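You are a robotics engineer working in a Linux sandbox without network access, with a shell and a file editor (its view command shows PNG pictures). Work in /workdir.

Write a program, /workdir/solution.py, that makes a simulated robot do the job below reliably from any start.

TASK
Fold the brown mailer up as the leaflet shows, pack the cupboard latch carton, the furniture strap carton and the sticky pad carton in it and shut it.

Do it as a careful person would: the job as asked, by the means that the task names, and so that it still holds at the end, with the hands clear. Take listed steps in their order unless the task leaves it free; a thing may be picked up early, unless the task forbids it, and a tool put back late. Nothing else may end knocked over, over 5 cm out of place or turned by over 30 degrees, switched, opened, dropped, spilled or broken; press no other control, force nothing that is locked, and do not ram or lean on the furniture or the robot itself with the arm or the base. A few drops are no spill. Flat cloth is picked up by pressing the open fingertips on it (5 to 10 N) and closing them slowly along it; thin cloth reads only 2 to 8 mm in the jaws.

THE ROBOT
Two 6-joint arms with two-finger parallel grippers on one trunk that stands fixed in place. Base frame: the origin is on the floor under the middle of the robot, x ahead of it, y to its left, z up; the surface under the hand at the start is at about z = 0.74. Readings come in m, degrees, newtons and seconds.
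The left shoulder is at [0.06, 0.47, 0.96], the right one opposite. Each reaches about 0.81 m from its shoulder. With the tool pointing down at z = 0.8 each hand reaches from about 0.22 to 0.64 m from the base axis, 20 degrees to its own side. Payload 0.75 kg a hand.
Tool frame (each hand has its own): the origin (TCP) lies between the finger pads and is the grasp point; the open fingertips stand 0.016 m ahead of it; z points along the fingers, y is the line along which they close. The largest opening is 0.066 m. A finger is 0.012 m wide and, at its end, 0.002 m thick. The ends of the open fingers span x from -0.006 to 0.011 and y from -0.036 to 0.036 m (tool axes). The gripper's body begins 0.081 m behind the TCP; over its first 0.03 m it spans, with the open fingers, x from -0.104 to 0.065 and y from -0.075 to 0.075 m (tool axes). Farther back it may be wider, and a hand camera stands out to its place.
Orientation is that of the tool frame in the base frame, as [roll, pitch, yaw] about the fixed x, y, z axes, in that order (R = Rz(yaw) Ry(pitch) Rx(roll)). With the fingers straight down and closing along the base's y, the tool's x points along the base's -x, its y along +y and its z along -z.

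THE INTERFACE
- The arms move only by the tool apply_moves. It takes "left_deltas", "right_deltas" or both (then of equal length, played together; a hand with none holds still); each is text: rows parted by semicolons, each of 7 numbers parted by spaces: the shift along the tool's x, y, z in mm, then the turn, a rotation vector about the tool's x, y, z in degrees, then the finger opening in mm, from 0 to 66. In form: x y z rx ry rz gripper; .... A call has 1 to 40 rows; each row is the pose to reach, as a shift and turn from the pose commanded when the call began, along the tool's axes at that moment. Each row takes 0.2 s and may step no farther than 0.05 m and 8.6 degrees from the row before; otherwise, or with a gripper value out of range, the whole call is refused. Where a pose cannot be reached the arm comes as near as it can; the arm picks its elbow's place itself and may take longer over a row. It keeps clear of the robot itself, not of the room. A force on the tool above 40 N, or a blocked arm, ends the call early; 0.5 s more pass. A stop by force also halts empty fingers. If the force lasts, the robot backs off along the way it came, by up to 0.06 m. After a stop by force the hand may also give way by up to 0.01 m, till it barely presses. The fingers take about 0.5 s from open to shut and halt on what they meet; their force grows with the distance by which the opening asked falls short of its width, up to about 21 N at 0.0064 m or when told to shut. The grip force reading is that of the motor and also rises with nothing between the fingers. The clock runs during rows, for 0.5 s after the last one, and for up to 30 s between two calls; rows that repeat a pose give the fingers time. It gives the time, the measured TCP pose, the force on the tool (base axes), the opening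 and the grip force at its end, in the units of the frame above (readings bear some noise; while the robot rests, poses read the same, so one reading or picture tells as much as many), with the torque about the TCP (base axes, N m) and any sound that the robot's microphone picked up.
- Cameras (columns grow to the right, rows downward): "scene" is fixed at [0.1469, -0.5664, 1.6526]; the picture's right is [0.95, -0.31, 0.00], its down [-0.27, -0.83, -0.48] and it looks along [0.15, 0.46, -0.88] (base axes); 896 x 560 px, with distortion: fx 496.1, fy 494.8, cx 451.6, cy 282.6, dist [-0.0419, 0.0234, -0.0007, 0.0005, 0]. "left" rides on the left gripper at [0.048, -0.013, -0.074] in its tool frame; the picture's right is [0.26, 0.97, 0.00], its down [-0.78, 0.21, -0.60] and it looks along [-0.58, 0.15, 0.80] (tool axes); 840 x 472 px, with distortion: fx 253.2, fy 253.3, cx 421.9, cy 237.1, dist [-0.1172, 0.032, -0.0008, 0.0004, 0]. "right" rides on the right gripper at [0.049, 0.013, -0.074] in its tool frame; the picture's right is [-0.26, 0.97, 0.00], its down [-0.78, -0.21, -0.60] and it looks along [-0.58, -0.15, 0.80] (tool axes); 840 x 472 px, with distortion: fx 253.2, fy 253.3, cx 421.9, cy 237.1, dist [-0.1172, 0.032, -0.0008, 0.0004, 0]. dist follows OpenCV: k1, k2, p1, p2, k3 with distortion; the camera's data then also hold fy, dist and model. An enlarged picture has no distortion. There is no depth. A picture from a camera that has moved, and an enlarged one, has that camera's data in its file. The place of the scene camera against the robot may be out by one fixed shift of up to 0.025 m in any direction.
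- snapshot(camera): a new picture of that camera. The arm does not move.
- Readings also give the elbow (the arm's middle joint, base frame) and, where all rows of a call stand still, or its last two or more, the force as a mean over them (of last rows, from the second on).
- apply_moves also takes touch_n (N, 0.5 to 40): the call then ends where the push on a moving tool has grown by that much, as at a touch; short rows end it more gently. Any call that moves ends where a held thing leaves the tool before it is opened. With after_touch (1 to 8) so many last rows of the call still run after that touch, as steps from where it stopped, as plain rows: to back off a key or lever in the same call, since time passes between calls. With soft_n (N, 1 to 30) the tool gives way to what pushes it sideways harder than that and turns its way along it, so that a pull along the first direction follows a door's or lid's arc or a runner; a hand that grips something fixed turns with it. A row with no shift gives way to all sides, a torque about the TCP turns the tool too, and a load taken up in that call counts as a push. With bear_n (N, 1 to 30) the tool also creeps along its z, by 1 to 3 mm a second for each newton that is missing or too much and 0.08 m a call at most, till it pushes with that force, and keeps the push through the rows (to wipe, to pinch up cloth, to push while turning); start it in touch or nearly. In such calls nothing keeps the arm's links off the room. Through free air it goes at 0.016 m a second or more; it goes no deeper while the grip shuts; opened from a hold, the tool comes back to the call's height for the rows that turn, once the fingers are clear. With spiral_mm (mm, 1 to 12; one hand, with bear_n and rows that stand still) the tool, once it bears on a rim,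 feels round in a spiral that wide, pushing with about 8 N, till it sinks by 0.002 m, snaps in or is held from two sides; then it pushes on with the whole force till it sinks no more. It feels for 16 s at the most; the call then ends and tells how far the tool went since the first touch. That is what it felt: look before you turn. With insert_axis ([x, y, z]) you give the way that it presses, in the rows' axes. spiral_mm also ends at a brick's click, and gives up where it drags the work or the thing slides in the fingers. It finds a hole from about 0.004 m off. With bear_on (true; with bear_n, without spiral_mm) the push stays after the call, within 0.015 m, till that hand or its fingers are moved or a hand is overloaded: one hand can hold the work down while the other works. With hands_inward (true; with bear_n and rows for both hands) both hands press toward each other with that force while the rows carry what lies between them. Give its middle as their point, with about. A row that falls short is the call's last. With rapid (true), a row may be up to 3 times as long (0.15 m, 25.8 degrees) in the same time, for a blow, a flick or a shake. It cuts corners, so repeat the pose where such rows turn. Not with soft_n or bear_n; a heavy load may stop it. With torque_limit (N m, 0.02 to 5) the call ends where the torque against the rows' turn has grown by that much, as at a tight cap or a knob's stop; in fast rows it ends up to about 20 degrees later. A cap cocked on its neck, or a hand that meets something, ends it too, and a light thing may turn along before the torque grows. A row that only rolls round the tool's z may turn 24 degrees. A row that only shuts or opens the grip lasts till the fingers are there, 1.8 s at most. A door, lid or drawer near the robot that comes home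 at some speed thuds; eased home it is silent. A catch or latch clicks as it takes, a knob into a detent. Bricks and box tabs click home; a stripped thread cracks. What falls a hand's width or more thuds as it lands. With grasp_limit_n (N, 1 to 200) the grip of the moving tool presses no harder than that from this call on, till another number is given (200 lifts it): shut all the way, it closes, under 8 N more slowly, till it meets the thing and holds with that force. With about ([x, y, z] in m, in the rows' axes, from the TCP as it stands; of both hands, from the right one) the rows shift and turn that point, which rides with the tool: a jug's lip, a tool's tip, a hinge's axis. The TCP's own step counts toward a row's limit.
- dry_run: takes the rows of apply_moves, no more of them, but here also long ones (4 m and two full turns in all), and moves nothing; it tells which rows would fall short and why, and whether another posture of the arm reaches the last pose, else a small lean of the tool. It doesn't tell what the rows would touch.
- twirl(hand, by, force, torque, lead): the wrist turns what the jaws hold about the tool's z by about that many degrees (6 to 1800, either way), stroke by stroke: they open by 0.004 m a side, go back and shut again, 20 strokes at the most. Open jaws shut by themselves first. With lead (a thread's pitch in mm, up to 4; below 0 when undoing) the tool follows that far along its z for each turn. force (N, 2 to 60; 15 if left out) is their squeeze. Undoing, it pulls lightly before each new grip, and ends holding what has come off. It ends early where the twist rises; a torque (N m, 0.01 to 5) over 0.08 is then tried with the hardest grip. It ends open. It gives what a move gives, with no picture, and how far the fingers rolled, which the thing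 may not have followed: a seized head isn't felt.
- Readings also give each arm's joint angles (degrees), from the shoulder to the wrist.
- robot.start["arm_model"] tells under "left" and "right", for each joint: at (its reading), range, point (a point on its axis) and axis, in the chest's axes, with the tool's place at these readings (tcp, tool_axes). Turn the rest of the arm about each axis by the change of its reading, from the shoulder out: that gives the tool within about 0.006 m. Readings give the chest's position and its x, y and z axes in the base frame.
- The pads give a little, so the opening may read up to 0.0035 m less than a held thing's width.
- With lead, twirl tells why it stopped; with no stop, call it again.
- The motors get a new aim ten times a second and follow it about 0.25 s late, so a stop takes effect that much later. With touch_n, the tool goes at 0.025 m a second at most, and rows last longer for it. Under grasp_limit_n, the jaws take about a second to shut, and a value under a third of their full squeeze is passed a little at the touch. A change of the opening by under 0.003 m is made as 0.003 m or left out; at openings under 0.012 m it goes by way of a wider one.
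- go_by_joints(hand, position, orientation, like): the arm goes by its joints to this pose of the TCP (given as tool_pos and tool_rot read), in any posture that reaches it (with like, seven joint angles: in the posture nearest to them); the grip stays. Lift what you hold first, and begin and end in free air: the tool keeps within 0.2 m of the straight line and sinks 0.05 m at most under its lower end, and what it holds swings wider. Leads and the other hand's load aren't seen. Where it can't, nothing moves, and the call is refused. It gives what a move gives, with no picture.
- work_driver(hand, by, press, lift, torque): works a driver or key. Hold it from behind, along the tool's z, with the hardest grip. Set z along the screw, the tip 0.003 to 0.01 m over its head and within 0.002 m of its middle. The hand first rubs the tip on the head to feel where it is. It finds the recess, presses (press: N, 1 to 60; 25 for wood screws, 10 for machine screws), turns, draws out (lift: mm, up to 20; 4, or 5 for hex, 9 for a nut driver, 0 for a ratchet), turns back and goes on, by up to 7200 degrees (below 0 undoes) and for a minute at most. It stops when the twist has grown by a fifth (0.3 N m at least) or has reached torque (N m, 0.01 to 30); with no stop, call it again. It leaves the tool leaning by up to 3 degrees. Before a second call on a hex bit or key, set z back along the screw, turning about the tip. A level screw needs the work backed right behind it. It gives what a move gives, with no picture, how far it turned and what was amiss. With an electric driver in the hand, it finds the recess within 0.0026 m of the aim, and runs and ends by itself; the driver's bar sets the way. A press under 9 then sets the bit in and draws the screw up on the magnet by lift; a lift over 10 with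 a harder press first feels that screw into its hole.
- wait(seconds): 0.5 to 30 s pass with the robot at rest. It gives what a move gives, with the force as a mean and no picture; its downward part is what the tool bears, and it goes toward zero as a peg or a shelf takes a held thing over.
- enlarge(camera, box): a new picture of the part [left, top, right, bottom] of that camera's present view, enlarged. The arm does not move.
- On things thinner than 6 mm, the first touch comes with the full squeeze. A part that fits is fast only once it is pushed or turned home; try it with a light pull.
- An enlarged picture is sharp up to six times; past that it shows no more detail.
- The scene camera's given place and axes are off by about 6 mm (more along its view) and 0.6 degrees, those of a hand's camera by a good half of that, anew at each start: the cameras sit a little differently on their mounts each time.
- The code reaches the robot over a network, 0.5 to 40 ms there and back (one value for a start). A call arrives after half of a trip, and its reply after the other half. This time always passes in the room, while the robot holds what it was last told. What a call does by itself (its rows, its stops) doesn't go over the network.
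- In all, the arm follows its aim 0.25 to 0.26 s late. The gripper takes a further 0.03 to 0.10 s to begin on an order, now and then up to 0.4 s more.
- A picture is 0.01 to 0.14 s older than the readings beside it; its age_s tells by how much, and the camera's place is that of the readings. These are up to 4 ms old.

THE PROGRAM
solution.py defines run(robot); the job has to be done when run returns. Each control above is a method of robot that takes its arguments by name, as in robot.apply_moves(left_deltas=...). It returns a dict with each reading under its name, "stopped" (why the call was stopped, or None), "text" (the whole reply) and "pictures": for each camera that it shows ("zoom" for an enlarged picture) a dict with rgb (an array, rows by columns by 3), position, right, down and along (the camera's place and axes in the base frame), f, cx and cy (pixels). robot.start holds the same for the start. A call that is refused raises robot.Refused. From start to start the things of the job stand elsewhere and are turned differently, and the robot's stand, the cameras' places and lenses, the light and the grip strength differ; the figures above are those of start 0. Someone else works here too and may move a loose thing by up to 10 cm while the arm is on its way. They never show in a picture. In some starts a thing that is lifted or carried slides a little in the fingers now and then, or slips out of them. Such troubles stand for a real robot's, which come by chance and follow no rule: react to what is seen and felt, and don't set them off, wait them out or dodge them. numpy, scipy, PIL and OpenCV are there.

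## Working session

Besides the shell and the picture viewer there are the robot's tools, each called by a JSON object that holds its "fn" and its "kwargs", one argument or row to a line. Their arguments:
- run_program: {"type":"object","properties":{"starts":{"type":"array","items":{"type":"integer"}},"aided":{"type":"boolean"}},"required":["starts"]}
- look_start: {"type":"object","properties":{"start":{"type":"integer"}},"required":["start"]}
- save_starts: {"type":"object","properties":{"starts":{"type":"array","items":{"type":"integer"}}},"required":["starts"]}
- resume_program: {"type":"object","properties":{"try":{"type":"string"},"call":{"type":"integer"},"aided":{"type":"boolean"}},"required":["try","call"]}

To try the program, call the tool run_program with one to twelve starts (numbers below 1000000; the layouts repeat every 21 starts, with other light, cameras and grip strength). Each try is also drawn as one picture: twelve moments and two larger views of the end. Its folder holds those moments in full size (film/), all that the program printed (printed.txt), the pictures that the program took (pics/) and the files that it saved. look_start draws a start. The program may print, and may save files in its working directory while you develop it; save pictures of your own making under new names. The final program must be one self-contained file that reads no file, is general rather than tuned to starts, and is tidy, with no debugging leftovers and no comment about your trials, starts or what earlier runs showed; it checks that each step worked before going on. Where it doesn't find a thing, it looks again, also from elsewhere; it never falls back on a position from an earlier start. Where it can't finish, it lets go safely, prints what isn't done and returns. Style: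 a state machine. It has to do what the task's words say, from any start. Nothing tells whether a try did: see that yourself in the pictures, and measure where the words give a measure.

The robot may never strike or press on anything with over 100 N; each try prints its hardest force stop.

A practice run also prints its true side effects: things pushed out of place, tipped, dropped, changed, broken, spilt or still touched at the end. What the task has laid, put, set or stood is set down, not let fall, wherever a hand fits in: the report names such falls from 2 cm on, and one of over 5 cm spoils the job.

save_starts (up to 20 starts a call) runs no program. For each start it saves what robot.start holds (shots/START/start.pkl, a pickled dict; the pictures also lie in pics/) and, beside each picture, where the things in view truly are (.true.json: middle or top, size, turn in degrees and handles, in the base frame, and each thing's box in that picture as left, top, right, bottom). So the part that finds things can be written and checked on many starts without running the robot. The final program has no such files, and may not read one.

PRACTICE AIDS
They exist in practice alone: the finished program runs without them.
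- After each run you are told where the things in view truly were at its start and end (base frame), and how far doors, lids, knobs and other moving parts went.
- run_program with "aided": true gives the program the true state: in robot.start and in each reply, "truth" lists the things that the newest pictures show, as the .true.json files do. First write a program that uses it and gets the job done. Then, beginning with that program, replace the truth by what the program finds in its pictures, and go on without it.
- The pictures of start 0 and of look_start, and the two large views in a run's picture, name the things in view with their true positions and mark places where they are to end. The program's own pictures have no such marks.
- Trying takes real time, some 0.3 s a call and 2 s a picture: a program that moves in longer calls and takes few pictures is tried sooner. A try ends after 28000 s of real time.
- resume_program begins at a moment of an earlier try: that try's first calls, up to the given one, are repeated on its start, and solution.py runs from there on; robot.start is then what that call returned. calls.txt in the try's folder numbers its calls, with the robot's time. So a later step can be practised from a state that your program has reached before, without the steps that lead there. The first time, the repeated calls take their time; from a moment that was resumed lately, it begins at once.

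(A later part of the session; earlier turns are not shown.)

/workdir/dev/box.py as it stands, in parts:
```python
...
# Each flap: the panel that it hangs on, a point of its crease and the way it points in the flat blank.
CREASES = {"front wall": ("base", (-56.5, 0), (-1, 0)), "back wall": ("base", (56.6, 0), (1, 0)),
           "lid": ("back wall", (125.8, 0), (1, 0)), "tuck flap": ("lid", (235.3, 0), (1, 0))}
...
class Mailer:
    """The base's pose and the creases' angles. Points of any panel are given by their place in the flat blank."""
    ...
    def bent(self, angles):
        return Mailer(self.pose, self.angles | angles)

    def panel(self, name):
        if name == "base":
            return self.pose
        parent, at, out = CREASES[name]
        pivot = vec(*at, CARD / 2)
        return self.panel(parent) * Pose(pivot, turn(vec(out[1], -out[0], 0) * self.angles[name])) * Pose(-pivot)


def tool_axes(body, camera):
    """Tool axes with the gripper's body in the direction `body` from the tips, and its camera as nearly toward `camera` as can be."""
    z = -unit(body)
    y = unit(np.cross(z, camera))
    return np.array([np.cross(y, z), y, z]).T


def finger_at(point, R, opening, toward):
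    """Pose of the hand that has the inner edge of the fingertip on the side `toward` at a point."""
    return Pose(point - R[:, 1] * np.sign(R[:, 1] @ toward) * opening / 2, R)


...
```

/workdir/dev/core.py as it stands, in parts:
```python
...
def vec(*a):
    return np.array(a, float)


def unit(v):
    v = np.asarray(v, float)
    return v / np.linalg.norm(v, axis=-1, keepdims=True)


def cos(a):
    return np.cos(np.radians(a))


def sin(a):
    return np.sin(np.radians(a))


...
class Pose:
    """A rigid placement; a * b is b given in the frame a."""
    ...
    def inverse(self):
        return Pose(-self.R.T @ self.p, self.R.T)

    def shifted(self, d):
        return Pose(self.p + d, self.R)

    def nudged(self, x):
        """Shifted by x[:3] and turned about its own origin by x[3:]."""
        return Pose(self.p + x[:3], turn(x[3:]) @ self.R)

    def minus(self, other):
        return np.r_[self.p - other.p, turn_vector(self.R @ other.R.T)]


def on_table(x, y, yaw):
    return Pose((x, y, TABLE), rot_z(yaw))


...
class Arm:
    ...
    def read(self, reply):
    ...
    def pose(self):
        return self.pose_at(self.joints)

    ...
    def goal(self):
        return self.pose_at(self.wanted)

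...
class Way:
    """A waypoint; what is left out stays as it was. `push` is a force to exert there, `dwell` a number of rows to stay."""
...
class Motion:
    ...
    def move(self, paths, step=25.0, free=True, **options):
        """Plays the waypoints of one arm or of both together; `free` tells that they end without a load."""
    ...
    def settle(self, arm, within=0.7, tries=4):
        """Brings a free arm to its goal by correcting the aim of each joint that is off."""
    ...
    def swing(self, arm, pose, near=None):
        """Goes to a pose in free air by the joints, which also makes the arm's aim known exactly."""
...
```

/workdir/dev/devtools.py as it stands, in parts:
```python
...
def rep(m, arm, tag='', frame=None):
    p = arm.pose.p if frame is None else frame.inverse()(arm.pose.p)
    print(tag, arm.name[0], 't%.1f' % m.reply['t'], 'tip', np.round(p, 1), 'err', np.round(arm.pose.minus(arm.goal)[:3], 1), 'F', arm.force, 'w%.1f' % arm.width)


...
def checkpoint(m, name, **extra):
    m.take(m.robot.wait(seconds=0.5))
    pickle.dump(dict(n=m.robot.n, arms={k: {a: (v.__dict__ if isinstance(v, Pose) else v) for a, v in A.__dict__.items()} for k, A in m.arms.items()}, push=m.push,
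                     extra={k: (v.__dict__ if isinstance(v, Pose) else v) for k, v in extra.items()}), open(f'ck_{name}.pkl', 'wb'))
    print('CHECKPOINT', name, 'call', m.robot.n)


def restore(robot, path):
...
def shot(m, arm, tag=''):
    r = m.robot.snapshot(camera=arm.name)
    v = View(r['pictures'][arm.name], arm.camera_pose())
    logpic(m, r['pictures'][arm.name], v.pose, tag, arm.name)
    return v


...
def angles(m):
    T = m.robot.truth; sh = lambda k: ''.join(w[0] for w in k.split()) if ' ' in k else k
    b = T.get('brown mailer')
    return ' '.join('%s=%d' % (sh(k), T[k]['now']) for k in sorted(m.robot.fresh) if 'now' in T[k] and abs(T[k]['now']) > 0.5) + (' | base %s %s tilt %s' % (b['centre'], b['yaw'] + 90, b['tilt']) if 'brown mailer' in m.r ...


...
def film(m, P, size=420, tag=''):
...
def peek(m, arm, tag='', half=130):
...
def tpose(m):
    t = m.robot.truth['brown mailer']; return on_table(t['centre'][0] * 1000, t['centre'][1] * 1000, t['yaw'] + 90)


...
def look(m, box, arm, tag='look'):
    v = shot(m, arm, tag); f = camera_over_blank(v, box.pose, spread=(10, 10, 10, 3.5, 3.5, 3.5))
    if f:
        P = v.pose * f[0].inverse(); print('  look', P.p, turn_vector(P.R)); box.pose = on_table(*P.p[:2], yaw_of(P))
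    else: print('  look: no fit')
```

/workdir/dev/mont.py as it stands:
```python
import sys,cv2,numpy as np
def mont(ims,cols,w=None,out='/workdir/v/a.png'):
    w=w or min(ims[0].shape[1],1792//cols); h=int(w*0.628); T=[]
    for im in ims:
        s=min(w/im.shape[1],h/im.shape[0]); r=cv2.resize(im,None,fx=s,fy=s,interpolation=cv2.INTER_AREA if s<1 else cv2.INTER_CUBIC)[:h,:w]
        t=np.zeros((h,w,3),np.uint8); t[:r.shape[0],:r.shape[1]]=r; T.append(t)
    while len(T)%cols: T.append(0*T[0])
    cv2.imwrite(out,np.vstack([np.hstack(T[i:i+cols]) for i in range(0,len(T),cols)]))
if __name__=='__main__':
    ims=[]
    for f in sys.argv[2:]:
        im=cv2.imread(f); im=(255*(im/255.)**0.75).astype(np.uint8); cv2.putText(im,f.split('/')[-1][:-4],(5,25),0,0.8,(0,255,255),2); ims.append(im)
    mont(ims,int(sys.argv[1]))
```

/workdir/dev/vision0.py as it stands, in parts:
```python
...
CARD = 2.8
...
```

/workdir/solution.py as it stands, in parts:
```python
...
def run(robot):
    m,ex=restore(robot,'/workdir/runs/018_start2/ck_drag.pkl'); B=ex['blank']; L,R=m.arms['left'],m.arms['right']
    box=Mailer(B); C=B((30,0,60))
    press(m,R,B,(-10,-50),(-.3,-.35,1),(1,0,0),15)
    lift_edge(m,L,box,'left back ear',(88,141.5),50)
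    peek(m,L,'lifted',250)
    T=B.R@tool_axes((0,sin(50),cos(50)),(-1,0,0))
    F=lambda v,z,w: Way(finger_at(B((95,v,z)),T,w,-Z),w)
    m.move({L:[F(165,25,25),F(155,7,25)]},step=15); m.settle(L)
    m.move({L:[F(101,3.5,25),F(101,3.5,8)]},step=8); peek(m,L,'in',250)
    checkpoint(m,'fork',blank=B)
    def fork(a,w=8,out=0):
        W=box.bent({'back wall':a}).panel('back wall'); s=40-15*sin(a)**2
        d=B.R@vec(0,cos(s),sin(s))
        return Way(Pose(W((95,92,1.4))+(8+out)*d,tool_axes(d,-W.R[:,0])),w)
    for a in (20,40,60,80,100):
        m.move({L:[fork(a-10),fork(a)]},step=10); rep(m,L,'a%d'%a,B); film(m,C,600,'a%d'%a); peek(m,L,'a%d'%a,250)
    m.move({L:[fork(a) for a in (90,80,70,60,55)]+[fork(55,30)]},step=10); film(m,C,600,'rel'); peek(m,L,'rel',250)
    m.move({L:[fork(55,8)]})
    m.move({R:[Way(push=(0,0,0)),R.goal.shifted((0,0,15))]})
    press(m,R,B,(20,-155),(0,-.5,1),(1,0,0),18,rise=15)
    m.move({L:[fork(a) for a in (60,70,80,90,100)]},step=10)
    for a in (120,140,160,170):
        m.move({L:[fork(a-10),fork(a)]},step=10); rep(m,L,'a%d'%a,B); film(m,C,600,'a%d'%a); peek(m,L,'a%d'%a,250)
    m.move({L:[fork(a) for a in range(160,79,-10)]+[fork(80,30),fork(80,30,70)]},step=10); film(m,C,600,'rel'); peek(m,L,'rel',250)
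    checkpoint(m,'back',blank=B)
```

```bash
cd /workdir/dev; cat > prim.py <<'EOF'


def press(m, A, B, point, body, camera, force=12, opening=0, rise=40):
    P = lambda z: B * Pose(vec(*point, z), tool_axes(body, camera))
    m.move({A: [Way(P(rise), opening), P(10)]}, step=30)
    m.move({A: [Way(P(CARD), step=4), Way(push=(0, 0, -force))]}, free=False)


def let_up(m, arms, rise=30):
    m.move({A: [Way(A.pose, push=(0, 0, 0)), A.pose.shifted((0, 0, rise))] for A in arms}, step=15, free=False)


def slide(m, box, target, force=6):
    L, R = m.arms['left'], m.arms['right']
    P = lambda B, A, z: Pose(B((0, 130 * A.side, z)), tool_axes((0, .25 * A.side, 1), (-1, 0, 0)))
    m.move({A: [Way(P(box.pose, A, 60), 0), P(box.pose, A, 10)] for A in (L, R)}, step=35)
    m.move({A: [Way(P(box.pose, A, CARD), step=4), Way(push=(0, 0, -force))] for A in (L, R)}, free=False)
    start = {A: box.pose.inverse()(A.pose.p) for A in (L, R)}
    d = target.minus(box.pose)
    m.move({A: [Way(Pose(box.pose.nudged(d * t)(start[A] * (1, 1, 0) + (0, 0, CARD)), A.goal.R)) for t in (.33, .66, 1)] for A in (L, R)}, step=12, free=False)
    for _ in range(3):
        lag = {A: (target(start[A]) - A.pose.p) * (1, 1, 0) for A in (L, R)}
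        print('lag', *lag.values())
        if max(np.linalg.norm(x) for x in lag.values()) < 1.5: break
        m.move({A: [A.goal.shifted(lag[A])] for A in (L, R)}, step=8, free=False)
    let_up(m, (L, R), 50)
    box.pose = target


def lift_edge(m, A, box, name, point, top, cam, force=7, w=50):
    """Friction-lifts the flap by its free edge at the flat point."""
    B = box.pose; out = vec(*CREASES[name][2], 0)
    def way(a, gap, z, push, step):
        F = box.bent({name: a}).panel(name)
        R = B.R @ tool_axes(Z + out * np.tan(np.radians(8 + a / 3)), cam)
        return Way(finger_at(F(vec(*point, z) + gap * out), R, w, B.R @ out), w, push=push, step=step)
    o = B.R @ out
    m.move({A: [way(0, 1.5, 30, (0, 0, 0), 30), way(0, 1.5, 10, None, 20)]}); m.settle(A)
    m.move({A: [way(0, 1.5, 0, None, 3), Way(push=(0, 0, -6))]}, free=False)
    m.move({A: [way(0, 0, 0, -force * o - 6 * Z, 3)]}, free=False)
    tip = lambda: B.inverse()(A.pose(np.sign(A.pose.R[:, 1] @ o) * vec(0, A.width / 2, 0)))
    print('edge at', tip(), 'expected', point)
    m.move({A: [way(a, 0, 1, -force * (o * cos(a) + Z * sin(a)), 5) for a in np.linspace(0, top, 6)[1:]]}, free=False)
    print('lifted to', tip(), 'expected', B.inverse()(box.bent({name: top}).panel(name)(vec(*point, 1))))
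EOF
cat > e4.py <<'EOF'
def run(robot):
    m,ex=restore(robot,'/workdir/runs/009_start2/ck_cal.pkl'); L,R=m.arms['left'],m.arms['right']
    box=Mailer(ex['blank'])
    slide(m,box,on_table(305,0,0)); look(m,box,L); look(m,box,R)
    B=box.pose; C=B((60,0,60))
    m.move({L:[L.goal.shifted((30,60,30))]})
    m.swing(R,B*Pose((0,-10,60),tool_axes((-.15,-.3,1),(1,0,0))))
    press(m,R,B,(0,-10),(-.15,-.3,1),(1,0,0),20)
    checkpoint(m,'hold',blank=B)
    lift_edge(m,L,box,'left back ear',(101,141.5),50,(-1,0,0))
    peek(m,L,'lifted',250)
    def fork(a,w=0,out=9,beta=15,push=None,z=1.4,step=None):
        e=np.interp(a,(0,30,60,90,110,130,150,178),(50,42,25,0,-25,-50,-66,-72))
        E=box.bent({'back wall':a,'left back ear':e}).panel('left back ear')
        return Way(E*Pose((103,90+out,z),tool_axes((sin(beta),cos(beta),0),(-1,0,0))),w,push=push,step=step)
    m.move({L:[fork(0,30,45,5,(0,0,0),15),fork(0,14,25,15,z=6),fork(0,14,9,z=6)]},step=10,free=False); rep(m,L,'in',B)
    m.move({L:[fork(0,0),Way(dwell=2)]},free=False); rep(m,L,'pinch',B); peek(m,L,'pinch',250)
    def force(a,radial=0):
        W=box.bent({'back wall':a}).panel('back wall').R
        return W[:,2]*4*(.45*a+6)/47-radial*W[:,0]
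    for a0,a in ((0,30),(30,60),(60,95)):
        m.move({L:[fork(x,push=force(x)) for x in np.linspace(a0,a,5)[1:]]},step=10,free=False); rep(m,L,'a%d'%a,B); film(m,C,600,'a%d'%a)
    checkpoint(m,'up',blank=B)
    m.move({R:[Way(push=(0,0,-8))]},free=False)
    box.pose=on_table(400,0,0); d=box.pose.p-B.p; B=box.pose
    m.move({R:[Way(R.goal.shifted(d),push=(3,0,-8))],L:[fork(95,push=force(95))]},step=12,free=False); rep(m,L,'drag',B); rep(m,R,'drag',B); film(m,C,600,'drag')
    m.move({L:[fork(100,push=force(100,8))]},free=False)
    let_up(m,[R],15); m.move({R:[R.goal.shifted((-50,-120,30)),R.goal.shifted((-50,-250,60))]})
    rep(m,L,'alone',B); film(m,C,600,'alone')
    for a0,a in ((100,125),(125,150),(150,178)):
        m.move({L:[fork(x,push=force(x,np.interp(x,(100,130,178),(8,6,0)))) for x in np.linspace(a0,a,5)[1:]]},step=10,free=False); rep(m,L,'a%d'%a,B); film(m,C,600,'a%d'%a)
    peek(m,L,'flat',250)
    m.move({L:[fork(x,push=force(x,np.interp(x,(90,130,178),(2,4,0)))*(x-90)/88) for x in np.linspace(178,90,10)[1:]]},step=10,free=False); rep(m,L,'back',B)
    m.move({L:[fork(90,30),Way(dwell=2),fork(90,30,80)]},step=15,free=False); film(m,C,600,'free'); peek(m,L,'free',250)
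    checkpoint(m,'back',blank=B)
EOF
cat > mk.sh <<'EOF'
cd /workdir/dev; cat core.py vision0.py box.py devtools.py prim.py $1 > ../solution.py
EOF
sh mk.sh e4.py
```

```text
(no output)
```

{"fn": "resume_program", "kwargs": {
  "try": "009_start2",
  "call": 95,
  "aided": true
}}

```text
start 2: the program ran to its end; ended at 159 s after 53 calls; force stops 0; side effects: none; picture: runs/020_start2/film.png
truly, at the start (base frame, m): brown mailer middle [0.323, -0.035, 0.741], turned -109.0 degrees; cupboard latch carton middle [0.394, 0.347, 0.748], turned -29.0 degrees; brown mailer inside top [0.327, -0.036, 0.743], turned -109.0 degrees; furniture strap carton middle [0.433, -0.279, 0.748], turned 149.0 degrees; sticky pad carton middle [0.417, -0.375, 0.748], turned 26.0 degrees; brown mailer left front ear middle [0.275, 0.103, 0.741], turned to -0.0 degrees (shut 90.0, open 0.0); brown mailer left outer wall middle [0.364, 0.087, 0.741], turned to -0.0 degrees (shut 90.0, open 0.0); brown mailer front wall middle [0.237, -0.006, 0.741], turned to 0.0 degrees (shut 90.0, open 0.0); brown mailer left wall top middle [0.376, 0.123, 0.741], turned to 0.0 degrees (shut 90.0, open 0.0); brown mailer left inner wall middle [0.388, 0.158, 0.741], turned to 0.0 degrees (shut 90.0, open 0.0); brown mailer right inner wall middle [0.258, -0.227, 0.741], turned to 0.0 degrees (shut 90.0, open 0.0); brown mailer right wall top middle [0.27, -0.192, 0.741], turned to 0.0 degrees (shut 90.0, open 0.0); brown mailer right back ear middle [0.371, -0.172, 0.741], turned to 0.0 degrees (shut 90.0, open 0.0); brown mailer right outer wall middle [0.282, -0.156, 0.741], turned to -0.0 degrees (shut 90.0, open 0.0); brown mailer left back ear middle [0.445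, 0.046, 0.741], turned to 0.0 degrees (shut 90.0, open 0.0); brown mailer right lid wing middle [0.459, -0.194, 0.741], turned to 0.0 degrees (shut 90.0, open 0.0)
truly, at the end (base frame, m): brown mailer middle [0.408, -0.008, 0.743], turned -84.0 degrees; cupboard latch carton middle [0.394, 0.347, 0.748], turned -29.0 degrees; brown mailer inside top [0.412, -0.007, 0.744], turned -84.0 degrees; furniture strap carton middle [0.446, -0.286, 0.748], turned 140.0 degrees; sticky pad carton middle [0.417, -0.375, 0.748], turned 26.0 degrees; brown mailer left back ear middle [0.467, 0.113, 0.772], turned to -17.9 degrees (shut 90.0, open 0.0); brown mailer left inner wall middle [0.388, 0.195, 0.743], turned to 1.0 degrees (shut 90.0, open 0.0); brown mailer left wall top middle [0.392, 0.158, 0.742], turned to 0.9 degrees (shut 90.0, open 0.0); brown mailer left lid wing middle [0.479, 0.109, 0.862], turned to 0.1 degrees (shut 90.0, open 0.0); brown mailer left outer wall middle [0.395, 0.12, 0.741], turned to 0.6 degrees (shut 90.0, open 0.0); brown mailer right inner wall middle [0.428, -0.209, 0.753], turned to 2.2 degrees (shut 90.0, open 0.0); brown mailer right wall top middle [0.424, -0.172, 0.748], turned to 2.3 degrees (shut 90.0, open 0.0); brown mailer right front ear middle [0.33, -0.131, 0.744], turned to 0.8 degrees (shut 90.0, open 0.0); brown mailer right outer wall middle [0.42, -0.135, 0.746], turned to 3.0 degrees (shut 90.0, open 0.0); brown mailer back wall middle [0.471, -0.001, 0.776], turned to 78.3 degrees (shut 90.0, open 0.0); brown mailer left front ear middle [0.307, 0.098, 0.742], turned to 1.3 degrees (shut 90.0, open 0.0)
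truly, parts that move: brown mailer left front ear turns from 90 (shut) to 0 (open) degrees: -0 at the start, -0 to 1.3 on the way, 1.3 at the end; brown mailer left outer wall turns from 90 (shut) to 0 (open) degrees: -0 at the start, -0.2 to 3.7 on the way, 0.6 at the end; brown mailer front wall turns from 90 (shut) to 0 (open) degrees: 0 at the start, 0 to 1.3 on the way, 0.9 at the end; brown mailer left wall top turns from 90 (shut) to 0 (open) degrees: 0 at the start, 0 to 8.6 on the way, 0.9 at the end; brown mailer left inner wall turns from 90 (shut) to 0 (open) degrees: 0 at the start, 0 to 7.5 on the way, 1 at the end; brown mailer right inner wall turns from 90 (shut) to 0 (open) degrees: 0 at the start, -1.4 to 2.2 on the way, 2.2 at the end; brown mailer right wall top turns from 90 (shut) to 0 (open) degrees: 0 at the start, -1.4 to 2.3 on the way, 2.3 at the end; brown mailer right back ear turns from 90 (shut) to 0 (open) degrees: 0 at the start, 0 to 0.1 on the way, 0.1 at the end
lag [-2.32 -2.43 -0.  ] [2.73 0.15 0.  ]
lag [-1.96 -2.68 -0.  ] [2.64 0.1  0.  ]
lag [-0.82 -0.63 -0.  ] [ 2.35 -0.02  0.  ]
  look: no fit
  look [318.71  -4.71 740.49] [ 0.09  0.09 -7.66]
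CHECKPOINT hold call 109
edge at [ 99.91 142.1   -0.07] expected (101, 141.5)
lifted to [100.07 127.26  37.38] expected [101.   123.41  40.59]
  [3 lifted] lbe=44 | base [0.322, -0.007, 0.741] -8.0 tilt 0
in l t125.2 tip [101.4  90.9  13. ] err [-1.7 -1.1  1.8] F [-4.5  1.5  2.2] w14.6
pinch l t126.5 tip [101.1  91.2  11.4] err [-2.5 -4.3  3.2] F [-1.6  0.9  4.7] w2.2
  [4 pinch] lbe=49 | base [0.325, -0.009, 0.741] -12.0 tilt 0
a30 l t128.7 tip [89.2 96.5 25.2] err [-4.5  0.4 -4.6] F [  7.9  -4.5 -10.4] w2.2
  [5 a30] bw=25 lbe=43 | base [0.324, -0.008, 0.741] -11.0 tilt 0
a60 l t130.9 tip [ 71.  101.8  34.6] err [-5.   4.4 -8.9] F [ 2.9 -0.6 -8. ] w2.2
  [6 a60] bw=57 lbe=28 | base [0.322, -0.006, 0.742] -10.0 tilt 0
a95 l t133.2 tip [ 50.4 107.5  37.6] err [ -1.9   8.9 -10.1] F [ 0.   4.2 -4.6] w2.2
  [7 a95] bw=93 lbe=-6 | base [0.319, -0.004, 0.742] -7.0 tilt 0
CHECKPOINT up call 129
drag l t137.6 tip [ 49.8 103.6  39.7] err [-3.7  4.7 -8. ] F [ 1.8  3.  -2.5] w2.2
drag r t137.6 tip [-13.4  -0.5   4.2] err [-12.1   9.4   1.4] F [-10.   -4.6  11.3] w0.0
  [8 drag] bw=92 fw=1 lid=0 | base [0.388, 0.003, 0.743] -7.0 tilt 1
alone l t143.1 tip [ 45.  105.9  36.2] err [ -5.4   7.1 -11.2] F [-0.7  2.3  7.3] w2.2
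  [9 alone] bw=97 lbe=-11 low=0 lid=-1 | base [0.39, 0.001, 0.742] -3.0 tilt 1
a125 l t145.3 tip [ 32.1 102.   36. ] err [-3.   5.5 -7. ] F [-0.3  0.3  3.2] w2.2
  [10 a125] bw=123 lbe=-41 lid=-1 | base [0.384, 0.001, 0.741] -4.0 tilt 0
a150 l t147.5 tip [24.2 98.7 33.6] err [3.7 5.1 1.9] F [ 5.5 -2.4  6.3] w2.2
  [11 a150] bw=140 lbe=-63 lid=0 | base [0.384, 0.002, 0.742] -4.0 tilt 0
a178 l t149.9 tip [22.4 94.  29.4] err [11.9  1.2 17.8] F [ 3.   0.6 16.7] w2.2
  [12 a178] bw=145 fw=0 lbe=-66 | base [0.374, 0.004, 0.742] -10.0 tilt 0
  [13 flat] bw=145 fw=0 lbe=-66 | base [0.374, 0.004, 0.742] -10.0 tilt 0
back l t154.9 tip [56.  99.2 48.2] err [-0.6  0.2  0.4] F [ 5.5 -1.3 -3.7] w1.9
  [14 free] bw=78 lbe=-17 lfe=1 liw=1 low=0 lwt=0 rfe=0 riw=2 row=3 rwt=2 | base [0.408, -0.008, 0.743] 6.0 tilt 1
  [15 free] bw=78 lbe=-17 lfe=1 liw=1 low=0 lwt=0 rfe=0 riw=2 row=3 rwt=2 | base [0.408, -0.008, 0.743] 6.0 tilt 1
CHECKPOINT back call 148
```

```bash
cd /workdir/runs/020_start2; python3 /workdir/dev/mont.py 3 f003* f004* f006* f007* f009* f010* f012* f013* f014*
```

```text
(no output)
```

View /workdir/v/a.png

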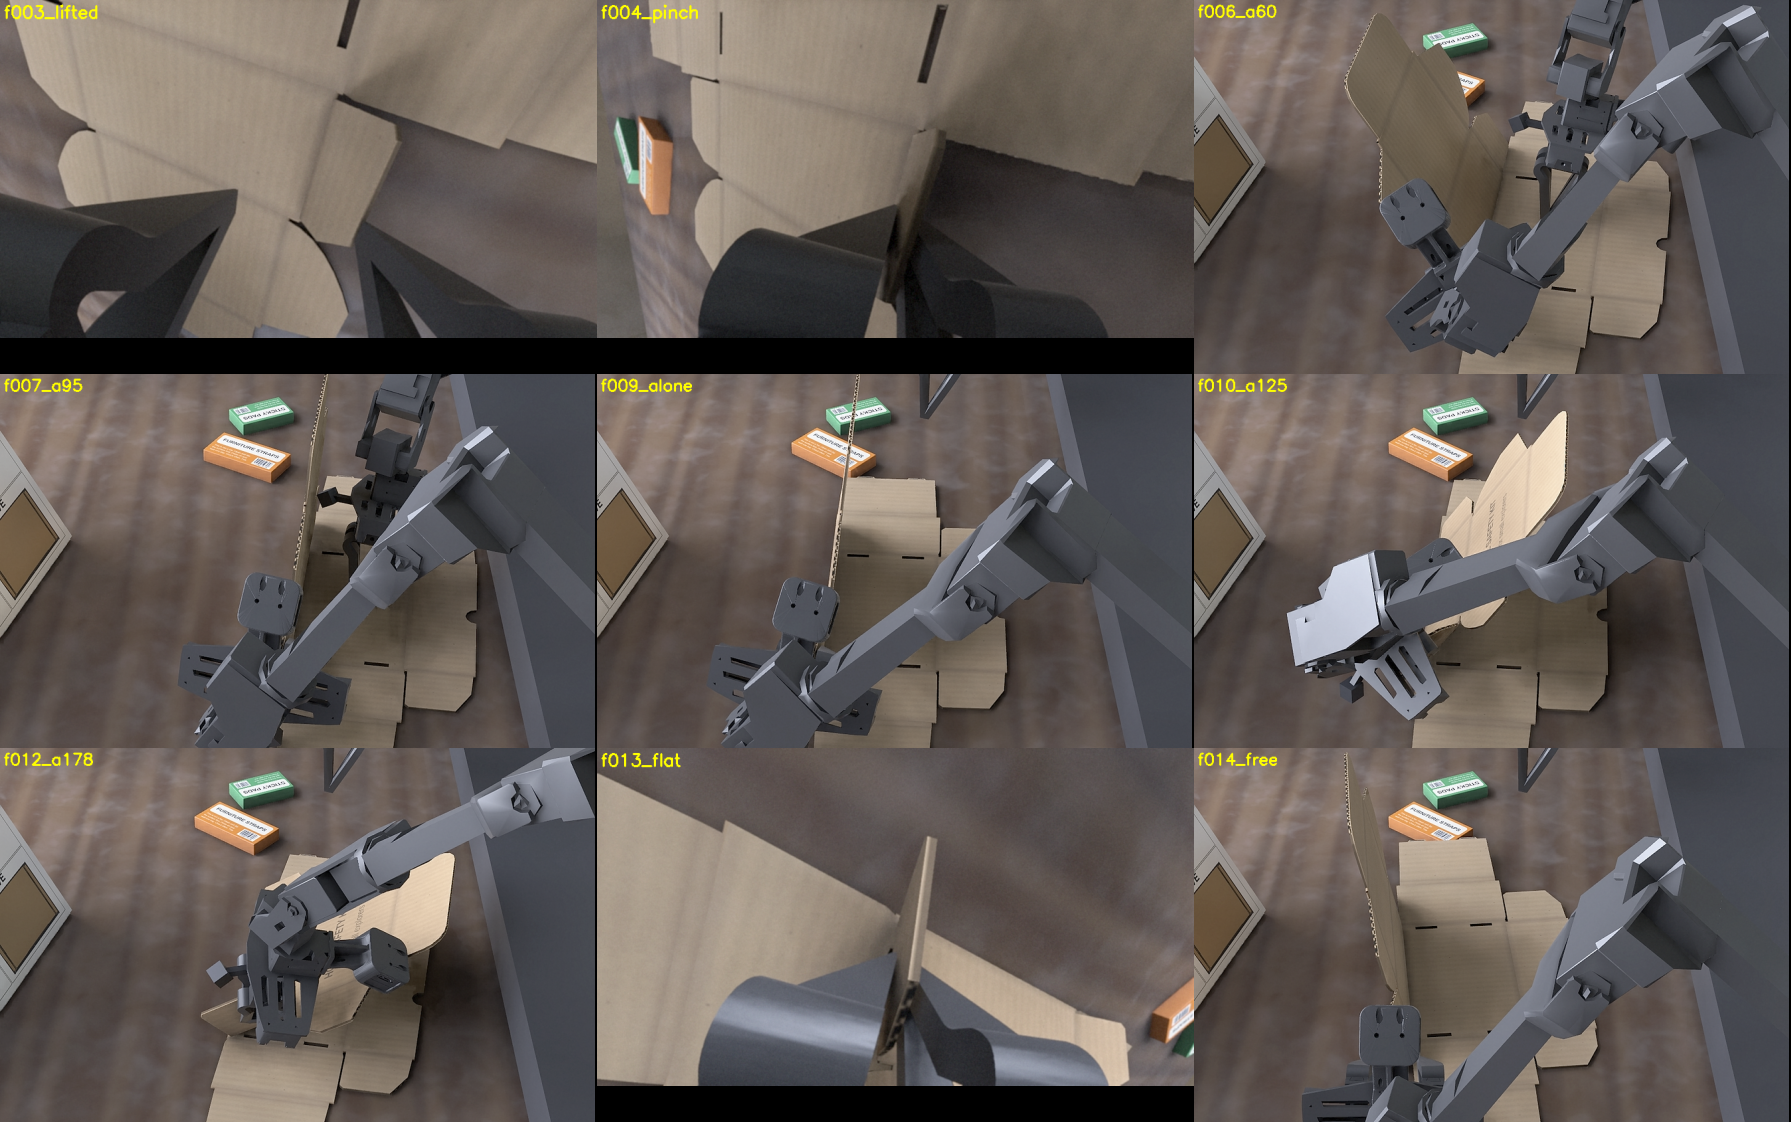

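```bash
cd /workdir/dev; cat > e5.py <<'EOF'
def run(robot):
    m,ex=restore(robot,'/workdir/runs/020_start2/ck_back.pkl'); L,R=m.arms['left'],m.arms['right']
    box=Mailer(on_table(405,-5,6.5),{'back wall':78}); B=box.pose; C=B((30,0,40))
    m.move({L:[L.goal.shifted((-40,40,60))]}); m.swing(L,B*Pose((-30,150,90),tool_axes((-.2,.3,1),(-1,0,0))))
    press(m,L,B,(20,170),(-.1,.4,1),(-1,0,0),20)
    def way(a,d,push=None,gap=0):
        W=box.bent({'back wall':a}).panel('back wall')
        return Way(Pose(W((56.6+55,-60,-2-gap)),B.R@tool_axes(d,(-1,0,0))),0,push=push)
    m.swing(R,B*Pose((90,-200,110),tool_axes((.3,-.8,.6),(-1,0,0))))
    m.move({R:[Way(way(78,(.45,-.8,.5),gap=25).pose.shifted((0,-90,30)),0),way(78,(.45,-.8,.5),gap=12)]})
    film(m,C,600,'behind')
    def f(a,F): return box.bent({'back wall':a}).panel('back wall').R@vec(-.5*F*sin(a),0,F)
    D=lambda a:vec(*[np.interp(a,(80,122,178),x) for x in ((.45,.25,.1),(-.8,-.7,-.6),(.5,.7,.8))])
    m.move({R:[way(a,D(a),f(a,(a-78)/12)) for a in range(80,141,10)]},step=10,free=False); rep(m,R,'140',B); film(m,C,600,'a140')
    for a in (150,160,170,178):
        m.move({R:[way(a,D(a),f(a,7))]},step=10,free=False); rep(m,R,'a%d'%a,B); film(m,C,600,'a%d'%a); peek(m,R,'a%d'%a,250)
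    m.move({R:[way(a,D(a),f(a,max(0,a-90)/14)) for a in range(170,79,-10)]+[way(78,(.45,-.8,.5),gap=12)]},step=10,free=False); film(m,C,600,'rel')
    m.move({R:[R.goal.shifted((0,-120,40))]}); let_up(m,[L],60); film(m,C,600,'free')
    m.swing(R,Pose((380,-200,840),tool_axes((0,-.3,1),(-1,0,0))))
    checkpoint(m,'back',blank=B)
    for force,t in ((12,(380,0,0)),(6,(405,0,8)),(18,(380,0,0))):
        box.pose=tpose(m).shifted((-3.5,3,0)); slide(m,box,on_table(*t),force); film(m,C,700,'slid %d'%force)
EOF
sh mk.sh e5.py
```

```text
(no output)
```

{"fn": "resume_program", "kwargs": {
  "try": "020_start2",
  "call": 148,
  "aided": true
}}

```text
start 2: the program crashed; ended at 169 s after 5 calls; force stops 0; side effects: mailer left roll is still touched; picture: runs/021_start2/film.png
truly, at the start (base frame, m): brown mailer middle [0.323, -0.035, 0.741], turned -109.0 degrees; cupboard latch carton middle [0.394, 0.347, 0.748], turned -29.0 degrees; brown mailer inside top [0.327, -0.036, 0.743], turned -109.0 degrees; furniture strap carton middle [0.433, -0.279, 0.748], turned 149.0 degrees; sticky pad carton middle [0.417, -0.375, 0.748], turned 26.0 degrees; brown mailer left front ear middle [0.275, 0.103, 0.741], turned to -0.0 degrees (shut 90.0, open 0.0); brown mailer left outer wall middle [0.364, 0.087, 0.741], turned to -0.0 degrees (shut 90.0, open 0.0); brown mailer front wall middle [0.237, -0.006, 0.741], turned to 0.0 degrees (shut 90.0, open 0.0); brown mailer left wall top middle [0.376, 0.123, 0.741], turned to 0.0 degrees (shut 90.0, open 0.0); brown mailer left inner wall middle [0.388, 0.158, 0.741], turned to 0.0 degrees (shut 90.0, open 0.0); brown mailer right inner wall middle [0.258, -0.227, 0.741], turned to 0.0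 degrees (shut 90.0, open 0.0); brown mailer right wall top middle [0.27, -0.192, 0.741], turned to 0.0 degrees (shut 90.0, open 0.0); brown mailer right back ear middle [0.371, -0.172, 0.741], turned to 0.0 degrees (shut 90.0, open 0.0); brown mailer right outer wall middle [0.282, -0.156, 0.741], turned to -0.0 degrees (shut 90.0, open 0.0); brown mailer left back ear middle [0.445, 0.046, 0.741], turned to 0.0 degrees (shut 90.0, open 0.0); brown mailer right lid wing middle [0.459, -0.194, 0.741], turned to 0.0 degrees (shut 90.0, open 0.0)
truly, at the end (base frame, m): brown mailer middle [0.408, -0.007, 0.743], turned -84.0 degrees; cupboard latch carton middle [0.394, 0.347, 0.748], turned -29.0 degrees; brown mailer inside top [0.412, -0.007, 0.744], turned -84.0 degrees; furniture strap carton middle [0.446, -0.286, 0.748], turned 140.0 degrees; sticky pad carton middle [0.417, -0.375, 0.748], turned 26.0 degrees; brown mailer left wall top middle [0.391, 0.158, 0.741], turned to -0.2 degrees (shut 90.0, open 0.0); brown mailer left inner wall middle [0.388, 0.195, 0.742], turned to 1.0 degrees (shut 90.0, open 0.0); brown mailer left outer wall middle [0.395, 0.12, 0.741], turned to 0.6 degrees (shut 90.0, open 0.0); brown mailer left back ear middle [0.467, 0.113, 0.772], turned to -17.9 degrees (shut 90.0, open 0.0); brown mailer right lid wing middle [0.5, -0.105, 0.865], turned to 0.1 degrees (shut 90.0, open 0.0); brown mailer left front ear middle [0.307, 0.098, 0.742], turned to 1.3 degrees (shut 90.0, open 0.0); brown mailer right back ear middle [0.485, -0.115, 0.776], turned to -6.7 degrees (shut 90.0, open 0.0); brown mailer left lid wing middle [0.478, 0.109, 0.862], turned to 0.1 degrees (shut 90.0, open 0.0); brown mailer right inner wall middle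 [0.427, -0.209, 0.753], turned to 2.2 degrees (shut 90.0, open 0.0); brown mailer right wall top middle [0.424, -0.172, 0.748], turned to 2.3 degrees (shut 90.0, open 0.0); brown mailer right outer wall middle [0.42, -0.135, 0.746], turned to 3.0 degrees (shut 90.0, open 0.0)
truly, parts that move: brown mailer left front ear turns from 90 (shut) to 0 (open) degrees: -0 at the start, -0 to 1.3 on the way, 1.3 at the end; brown mailer left outer wall turns from 90 (shut) to 0 (open) degrees: -0 at the start, -0.2 to 3.7 on the way, 0.6 at the end; brown mailer front wall turns from 90 (shut) to 0 (open) degrees: 0 at the start, 0 to 1.3 on the way, 0.3 at the end; brown mailer left wall top turns from 90 (shut) to 0 (open) degrees: 0 at the start, -0.2 to 8.6 on the way, -0.2 at the end; brown mailer left inner wall turns from 90 (shut) to 0 (open) degrees: 0 at the start, 0 to 7.5 on the way, 1 at the end; brown mailer right inner wall turns from 90 (shut) to 0 (open) degrees: 0 at the start, -1.4 to 2.2 on the way, 2.2 at the end; brown mailer right wall top turns from 90 (shut) to 0 (open) degrees: 0 at the start, -1.4 to 2.3 on the way, 2.3 at the end; brown mailer right back ear turns from 90 (shut) to 0 (open) degrees: 0 at the start, -6.7 to 0.1 on the way, -6.7 at the end
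Traceback (most recent call last):
  File "solution.py", line 723, in run
    m.move({R:[Way(way(78,(.45,-.8,.5),gap=25).pose.shifted((0,-90,30)),0),way(78,(.45,-.8,.5),gap=12)]})
    ~~~~~~^^^^^^^^^^^^^^^^^^^^^^^^^^^^^^^^^^^^^^^^^^^^^^^^^^^^^^^^^^^^^^^^^^^^^^^^^^^^^^^^^^^^^^^^^^^^^^^
  File "solution.py", line 273, in move
    plans = {arm: self.plan(arm, ways, step) for arm, ways in paths.items()}
                  ~~~~~~~~~^^^^^^^^^^^^^^^^^
  File "solution.py", line 246, in plan
    raise Trouble(f"the {arm.name} arm cannot reach {np.round(target.p)}")
<run_path>.Trouble: the right arm cannot reach [ 507. -144.  819.]
```

```bash
cd /workdir/dev; cat > e5.py <<'EOF'
def run(robot):
    m,ex=restore(robot,'/workdir/runs/020_start2/ck_up.pkl'); L,R=m.arms['left'],m.arms['right']
    B=ex['blank']; box=Mailer(B); C=B((100,0,60))
    def fork(a,w=0,out=9,beta=15,push=None,z=1.4,step=None):
        e=np.interp(a,(0,30,60,90,110,130,150,178),(50,42,25,0,-25,-50,-66,-72))
        E=box.bent({'back wall':a,'left back ear':e}).panel('left back ear')
        return Way(E*Pose((98,90+out,z),tool_axes((sin(beta),cos(beta),0),(-1,0,0))),w,push=push,step=step)
    def force(a,radial=0):
        W=box.bent({'back wall':a}).panel('back wall').R
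        return W[:,2]*4*(.45*a+6)/47-radial*W[:,0]
    m.move({R:[Way(push=(0,0,-15))]},free=False)
    box.pose=on_table(385,0,-3); d=box.pose.p-B.p; B=box.pose
    m.move({R:[Way(R.goal.shifted(d),push=(9,0,-15))],L:[fork(95,push=force(95))]},step=12,free=False); rep(m,L,'drag',B); rep(m,R,'drag',B); film(m,C,600,'drag')
    m.move({L:[fork(100,push=force(100,4))]},free=False)
    let_up(m,[R],15); m.move({R:[R.goal.shifted((-50,-120,30)),R.goal.shifted((-20,-220,60))]})
    m.move({L:[fork(x,push=force(x,4)) for x in np.linspace(100,135,5)[1:]]},step=10,free=False); rep(m,L,'135',B); film(m,C,600,'a135')
    B=box.pose=tpose(m).shifted((-3.5,3,0)); a0=m.robot.truth['back wall']['now']
    def way(a,push=None,gap=0):
        W=box.bent({'back wall':a}).panel('back wall')
        return Way(Pose(W((56.6+57,-40,-1.5-gap)),B.R@tool_axes((.2,-.6,.8),(-1,0,0))),0,push=push)
    m.swing(R,way(a0,gap=25).pose.shifted((20,-120,40)))
    m.move({R:[way(a0,gap=25),way(a0,gap=6)]}); m.move({R:[way(a0,(0,0,-6))]},step=4,free=False); rep(m,R,'on',B); film(m,C,600,'on')
    m.move({L:[Way(L.pose,30,push=(0,0,0),dwell=2),L.pose*Pose((0,0,-70))]},step=15,free=False); m.move({L:[L.goal.shifted((0,80,30))]}); rep(m,R,'left off',B); film(m,C,600,'off')
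    checkpoint(m,'hand',blank=B)
    for a in (145,155,165,172,178):
        m.move({R:[way(a,(0,0,-7))]},step=6,free=False); rep(m,R,'a%d'%a,B); film(m,C,500,'a%d'%a)
    peek(m,R,'flat',250)
    m.move({R:[way(a,(0,0,-max(0,a-90)/14)) for a in range(170,119,-10)]},step=10,free=False); film(m,C,600,'rel')
    m.move({R:[Way(R.goal.shifted((25,-25,15)),push=(0,0,0)),R.goal.shifted((45,-120,20))]},step=15); film(m,C,600,'free')
    m.swing(R,Pose((380,-200,840),tool_axes((0,-.3,1),(-1,0,0))))
    m.swing(L,Pose((380,200,840),tool_axes((0,.3,1),(-1,0,0))))
    checkpoint(m,'back',blank=B)
    for force,t in ((12,(410,0,0)),(6,(380,0,8)),(18,(410,0,0))):
        box.pose=tpose(m).shifted((-3.5,3,0)); slide(m,box,on_table(*t),force); film(m,C,700,'slid %d'%force)
EOF
cat >> devtools.py <<'EOF'


def guarded(f):
    def run(robot):
        try: f(robot)
        except Exception as e:
            import traceback; tb = traceback.extract_tb(e.__traceback__)
            print('FAILED', type(e).__name__, str(e)[:300], [(t.name, t.lineno) for t in tb][1:], tb[1].line[:100])
    return run
EOF
cat > mk.sh <<'EOF'
cd /workdir/dev; cat core.py vision0.py box.py devtools.py prim.py $1 > ../solution.py; echo; echo "run=guarded(run)" >> ../solution.py
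EOF
sh mk.sh e5.py
```

```text
(no output)
```

{"fn": "resume_program", "kwargs": {
  "try": "020_start2",
  "call": 129,
  "aided": true
}}

```text
start 2: the program ran to its end; ended at 195 s after 55 calls; force stops 1, the hardest at 40 N; side effects: mailer right side is still touched; mailer left side is still touched; picture: runs/022_start2/film.png
truly, at the start (base frame, m): brown mailer middle [0.323, -0.035, 0.741], turned -109.0 degrees; cupboard latch carton middle [0.394, 0.347, 0.748], turned -29.0 degrees; brown mailer inside top [0.327, -0.036, 0.743], turned -109.0 degrees; furniture strap carton middle [0.433, -0.279, 0.748], turned 149.0 degrees; sticky pad carton middle [0.417, -0.375, 0.748], turned 26.0 degrees; brown mailer left front ear middle [0.275, 0.103, 0.741], turned to -0.0 degrees (shut 90.0, open 0.0); brown mailer left outer wall middle [0.364, 0.087, 0.741], turned to -0.0 degrees (shut 90.0, open 0.0); brown mailer front wall middle [0.237, -0.006, 0.741], turned to 0.0 degrees (shut 90.0, open 0.0); brown mailer left wall top middle [0.376, 0.123, 0.741], turned to 0.0 degrees (shut 90.0, open 0.0); brown mailer left inner wall middle [0.388, 0.158, 0.741], turned to 0.0 degrees (shut 90.0, open 0.0); brown mailer right inner wall middle [0.258, -0.227, 0.741], turned to 0.0 degrees (shut 90.0, open 0.0); brown mailer right wall top middle [0.27, -0.192, 0.741], turned to 0.0 degrees (shut 90.0, open 0.0); brown mailer right back ear middle [0.371, -0.172, 0.741], turned to 0.0 degrees (shut 90.0, open 0.0); brown mailer right outer wall middle [0.282, -0.156, 0.741], turned to -0.0 degrees (shut 90.0, open 0.0); brown mailer left back ear middle [0.445, 0.046, 0.741], turned to 0.0 degrees (shut 90.0, open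 0.0); brown mailer right lid wing middle [0.459, -0.194, 0.741], turned to 0.0 degrees (shut 90.0, open 0.0)
truly, at the end (base frame, m): brown mailer middle [0.407, -0.002, 0.741], turned -90.0 degrees; cupboard latch carton middle [0.394, 0.347, 0.748], turned -29.0 degrees; brown mailer inside top [0.411, -0.002, 0.743], turned -90.0 degrees; furniture strap carton middle [0.455, -0.292, 0.748], turned 134.0 degrees; sticky pad carton middle [0.417, -0.375, 0.748], turned 26.0 degrees; brown mailer left outer wall middle [0.408, 0.126, 0.741], turned to -0.0 degrees (shut 90.0, open 0.0); brown mailer right outer wall middle [0.407, -0.13, 0.741], turned to -0.0 degrees (shut 90.0, open 0.0); brown mailer right wall top middle [0.407, -0.168, 0.742], turned to 0.4 degrees (shut 90.0, open 0.0); brown mailer left wall top middle [0.408, 0.164, 0.742], turned to 0.3 degrees (shut 90.0, open 0.0); brown mailer right inner wall middle [0.406, -0.205, 0.742], turned to 0.1 degrees (shut 90.0, open 0.0); brown mailer left back ear middle [0.482, 0.111, 0.771], turned to -21.6 degrees (shut 90.0, open 0.0); brown mailer left inner wall middle [0.408, 0.201, 0.742], turned to 0.1 degrees (shut 90.0, open 0.0); brown mailer right front ear middle [0.317, -0.116, 0.742], turned to 0.3 degrees (shut 90.0, open 0.0); brown mailer left front ear middle [0.318, 0.114, 0.742], turned to 0.9 degrees (shut 90.0, open 0.0); brown mailer left lid wing middle [0.517, 0.105, 0.85], turned to -1.6 degrees (shut 90.0, open 0.0); brown mailer right lid wing middle [0.518, -0.11, 0.849], turned to -7.0 degrees (shut 90.0, open 0.0)
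truly, parts that move: brown mailer left front ear turns from 90 (shut) to 0 (open) degrees: -0 at the start, -0 to 0.9 on the way, 0.9 at the end; brown mailer left outer wall turns from 90 (shut) to 0 (open) degrees: -0 at the start, -0 to 0.9 on the way, -0 at the end; brown mailer front wall turns from 90 (shut) to 0 (open) degrees: 0 at the start, 0 to 0.4 on the way, 0.3 at the end; brown mailer left wall top turns from 90 (shut) to 0 (open) degrees: 0 at the start, 0 to 0.3 on the way, 0.3 at the end; brown mailer left inner wall turns from 90 (shut) to 0 (open) degrees: 0 at the start, 0 to 0.1 on the way, 0.1 at the end; brown mailer right inner wall turns from 90 (shut) to 0 (open) degrees: 0 at the start, 0 to 0.1 on the way, 0.1 at the end; brown mailer right wall top turns from 90 (shut) to 0 (open) degrees: 0 at the start, 0 to 0.4 on the way, 0.4 at the end; brown mailer right back ear turns from 90 (shut) to 0 (open) degrees: 0 at the start, -44.4 to 0.1 on the way, -20.9 at the end
.8] err [-0.6  3.2 -1. ] F [-10.9  -2.3  15.1] w0.0
  [1 drag] bw=93 lbe=-4 lid=-1 | base [0.382, -0.002, 0.741] -5.0 tilt 0
135 l t145.6 tip [27.3 94.9 34.9] err [-5.2 -0.1 -0.9] F [ 4.9 -4.   4.4] w2.2
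  [2 a135] bw=133 lbe=-52 low=0 | base [0.372, -0.004, 0.742] -6.0 tilt 0
on r t151.1 tip [ 22.7 -44.1  39.6] err [ 3.  -4.5 -5. ] F [4.1 2.5 5.1] w0.0
  [3 on] bw=134 lbe=-52 lid=0 | base [0.37, -0.003, 0.741] -7.0 tilt 0
left off r t155.0 tip [ 21.5 -45.1  37.9] err [ 1.6 -5.3 -6.7] F [2.7 0.  4.1] w0.0
  [4 off] bw=135 lbe=-25 rbe=-1 | base [0.369, -0.003, 0.741] -8.0 tilt 0
CHECKPOINT hand call 146
a145 r t157.0 tip [ 19.5 -45.2  34.1] err [ 7.3 -6.  -2.4] F [3.9 1.5 9.4] w0.0
  [5 a145] bw=139 lbe=-25 rbe=-4 | base [0.369, -0.003, 0.741] -8.0 tilt 0
a155 r t158.0 tip [ 18.1 -45.   31.5] err [11.3 -6.2  3.4] F [ 3.8 -0.6 12.2] w0.0
  [6 a155] bw=143 lbe=-25 rbe=-11 | base [0.369, -0.003, 0.741] -8.0 tilt 0
a165 r t159.0 tip [ 18.1 -44.   27.8] err [15.3 -5.6  8.8] F [ 2.3 -3.7 19. ] w0.0
  [7 a165] bw=146 lbe=-26 rbe=-19 | base [0.369, -0.003, 0.741] -8.0 tilt 0
a172 r t160.0 tip [ 17.9 -43.4  25.5] err [16.9 -5.2 13.3] F [ 1.5 -5.1 20.7] w0.0
  [8 a172] bw=148 lbe=-29 rbe=-26 | base [0.369, -0.003, 0.741] -8.0 tilt 0
a178 r t160.8 tip [ 18.6 -42.5  23.6] err [18.5 -4.4 17.3] F [ 0.8 -6.9 25.8] w0.0
  [9 a178] bw=150 lbe=-34 rbe=-30 | base [0.369, -0.003, 0.741] -8.0 tilt 0
  [10 flat] bw=150 lbe=-34 rbe=-30 | base [0.369, -0.003, 0.741] -8.0 tilt 0
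  [11 rel] bw=102 lbe=-25 rbe=-12 | base [0.35, -0.002, 0.741] -14.0 tilt 0
  [12 free] bw=85 lbe=-25 rbe=-12 | base [0.35, -0.002, 0.741] -14.0 tilt 0
CHECKPOINT back call 164
lag [-0.05 -5.7   0.  ] [10.03  1.79  0.  ]
lag [-2.12 -4.84  0.  ] [-3.27  1.92  0.  ]
lag [-2.   -4.77  0.  ] [-3.4   2.05  0.  ]
  [13 slid 12] lbe=-25 lfe=0 rbe=-21 rlw=-7 | base [0.394, 0.006, 0.742] -7.0 tilt 0
lag [-4.73 -6.87 -0.  ] [ 8.13 -4.17 -0.  ]
lag [ 3.    2.73 -0.  ] [ 2.74 -2.54 -0.  ]
lag [2.52 3.22 0.  ] [ 0.65 -1.42 -0.  ]
  [14 slid 6] lbe=-25 lfe=0 rbe=-20 rlw=-7 | base [0.396, 0.002, 0.742] 1.0 tilt 0
lag [11.39 -2.66  0.  ] [11.73 -2.83  0.  ]
FAILED Trouble a move ended early: stopped in row 2 (left hand): the force on the tool passed its limit at 40 N (the readings are from after the stop); the commanded pose is now the measured one [('run', 756), ('slide', 703), ('move', 282), ('send', 643), ('send', 269)] box.pose=tpose(m).shifted((-3.5,3,0)); slide(m,box,on_table(*t),force); film(m,C,700,'slid %d'%force
```

```bash
cd /workdir/dev; python3 - <<'EOF'
s=open('prim.py').read()
a=s.index('def slide'); b=s.index('def lift_edge')
s=s[:a]+'''def slide(m, box, target, force=12):
    L, R = m.arms['left'], m.arms['right']
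    P = lambda B, A, z: Pose(B((-15, 150 * A.side, z)), tool_axes((-.1, .4 * A.side, 1), (1, 0, 0)))
    for A in (L, R): m.swing(A, P(box.pose, A, 60))
    m.move({A: [Way(P(box.pose, A, 10), 0)] for A in (L, R)}, step=35)
    m.move({A: [Way(P(box.pose, A, CARD), step=4), Way(push=(0, 0, -force))] for A in (L, R)}, free=False)
    start = {A: box.pose.inverse()(A.pose.p) * (1, 1, 0) + (0, 0, CARD) for A in (L, R)}
    d = target.minus(box.pose)
    pull = {A: unit(target(start[A]) - box.pose(start[A])) * .6 * force - force * Z for A in (L, R)}
    m.move({A: [Way(push=pull[A])] + [Way(Pose(box.pose.nudged(d * t)(start[A]), A.goal.R)) for t in (.33, .66, 1)] for A in (L, R)}, step=12, free=False)
    for A in (L, R): rep(m, A, 'slid')
    let_up(m, (L, R), 50)
    box.pose = target


def true_box(m, box):
    T = m.robot.truth; t = T['brown mailer']
    box.pose = on_table(t['centre'][0] * 1000 - 3.7, t['centre'][1] * 1000 + 3.3, t['yaw'] + 90.8)
    for k in CREASES:
        if k in T and k in m.robot.fresh: box.angles[k] = T[k]['now']
    return box.pose


'''+s[b:]
open('prim.py','w').write(s)
EOF
cat > e6.py <<'EOF'
def run(robot):
    m,ex=restore(robot,'/workdir/runs/022_start2/ck_back.pkl'); L,R=m.arms['left'],m.arms['right']
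    box=Mailer(ex['blank'],{'back wall':80}); C=vec(390,0,780)
    film(m,C,700); true_box(m,box)
    slide(m,box,on_table(405,15,5)); film(m,C,700,'slid'); B=true_box(m,box)
    shot(m,L,'sideL'); shot(m,R,'sideR')
    H=((20,-82),(0,-1,1.05),(-1,0,0))
    m.swing(R,B*Pose((20,-110,50),tool_axes(*H[1:]))); press(m,R,B,*H,20,rise=20)
    w=18
    def hook(a,d=0,gap=0,push=None,step=None):
        lu=np.interp(a,(0,45,90,120,150),(13,15,15,20,28)); T=B.R@tool_axes((-np.tan(np.radians(lu)),.17,1),(0,1,0))
        W=box.bent({'front wall':a}).panel('front wall')
        p=W((-125.4-gap,-18,0))+T[:,2]*d if a+lu<90 else W((-125.4+d,-18,-gap))
        return Way(finger_at(p,T,w,-B.R[:,0]),w,push=push,step=step)
    def force(a,radial=0,extra=0):
        W=box.bent({'front wall':a}).panel('front wall').R
        return W[:,2]*(4*(.45*a+6)/60+extra)+radial*W[:,0]
    m.swing(L,hook(0,-60).pose); shot(m,L,'front')
    m.move({L:[hook(0,-10,1.5)]}); m.settle(L)
    m.move({L:[hook(0,0,1.5,step=3),Way(push=(0,0,-6))]},free=False)
    m.move({L:[hook(0,0,0,B.R@vec(7,0,-6))]},free=False); rep(m,L,'edge',B); peek(m,L,'edge',100)
    m.move({L:[hook(a,-1,0,force(a,7),5) for a in (8,16,24,32)]},free=False); rep(m,L,'32',B); peek(m,L,'32',150)
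    m.move({L:[hook(a,d,0,force(a,r),8) for a,d,r in ((42,3,4),(55,7,2),(70,9,0),(85,9,0))]},free=False); rep(m,L,'85',B); peek(m,L,'85',250)
    m.move({L:[hook(a,9,0,force(a,2),8) for a in (95,105,115,125)]},free=False); rep(m,L,'125',B); film(m,C,500,'125')
    m.move({R:[Way(R.pose,push=(0,0,0)),R.pose.shifted((8,-20,20)),R.pose.shifted((0,-100,60))]},step=20,free=False)
    for a,x in ((135,0),(145,4),(152,8)):
        m.move({L:[hook(a,9,0,force(a,3+x/2,x),6)]},free=False); rep(m,L,'a%d'%a,B); film(m,C,500,'a%d'%a)
    m.move({L:[hook(a,9,0,force(a,1)*max(0,a-80)/70,8) for a in range(140,69,-10)]+[hook(70,-40,5)]},free=False); film(m,C,500,'free')
    shot(m,L,'after'); shot(m,R,'afterR')
    checkpoint(m,'front',blank=true_box(m,box))
EOF
sh mk.sh e6.py
```

```text
(no output)
```

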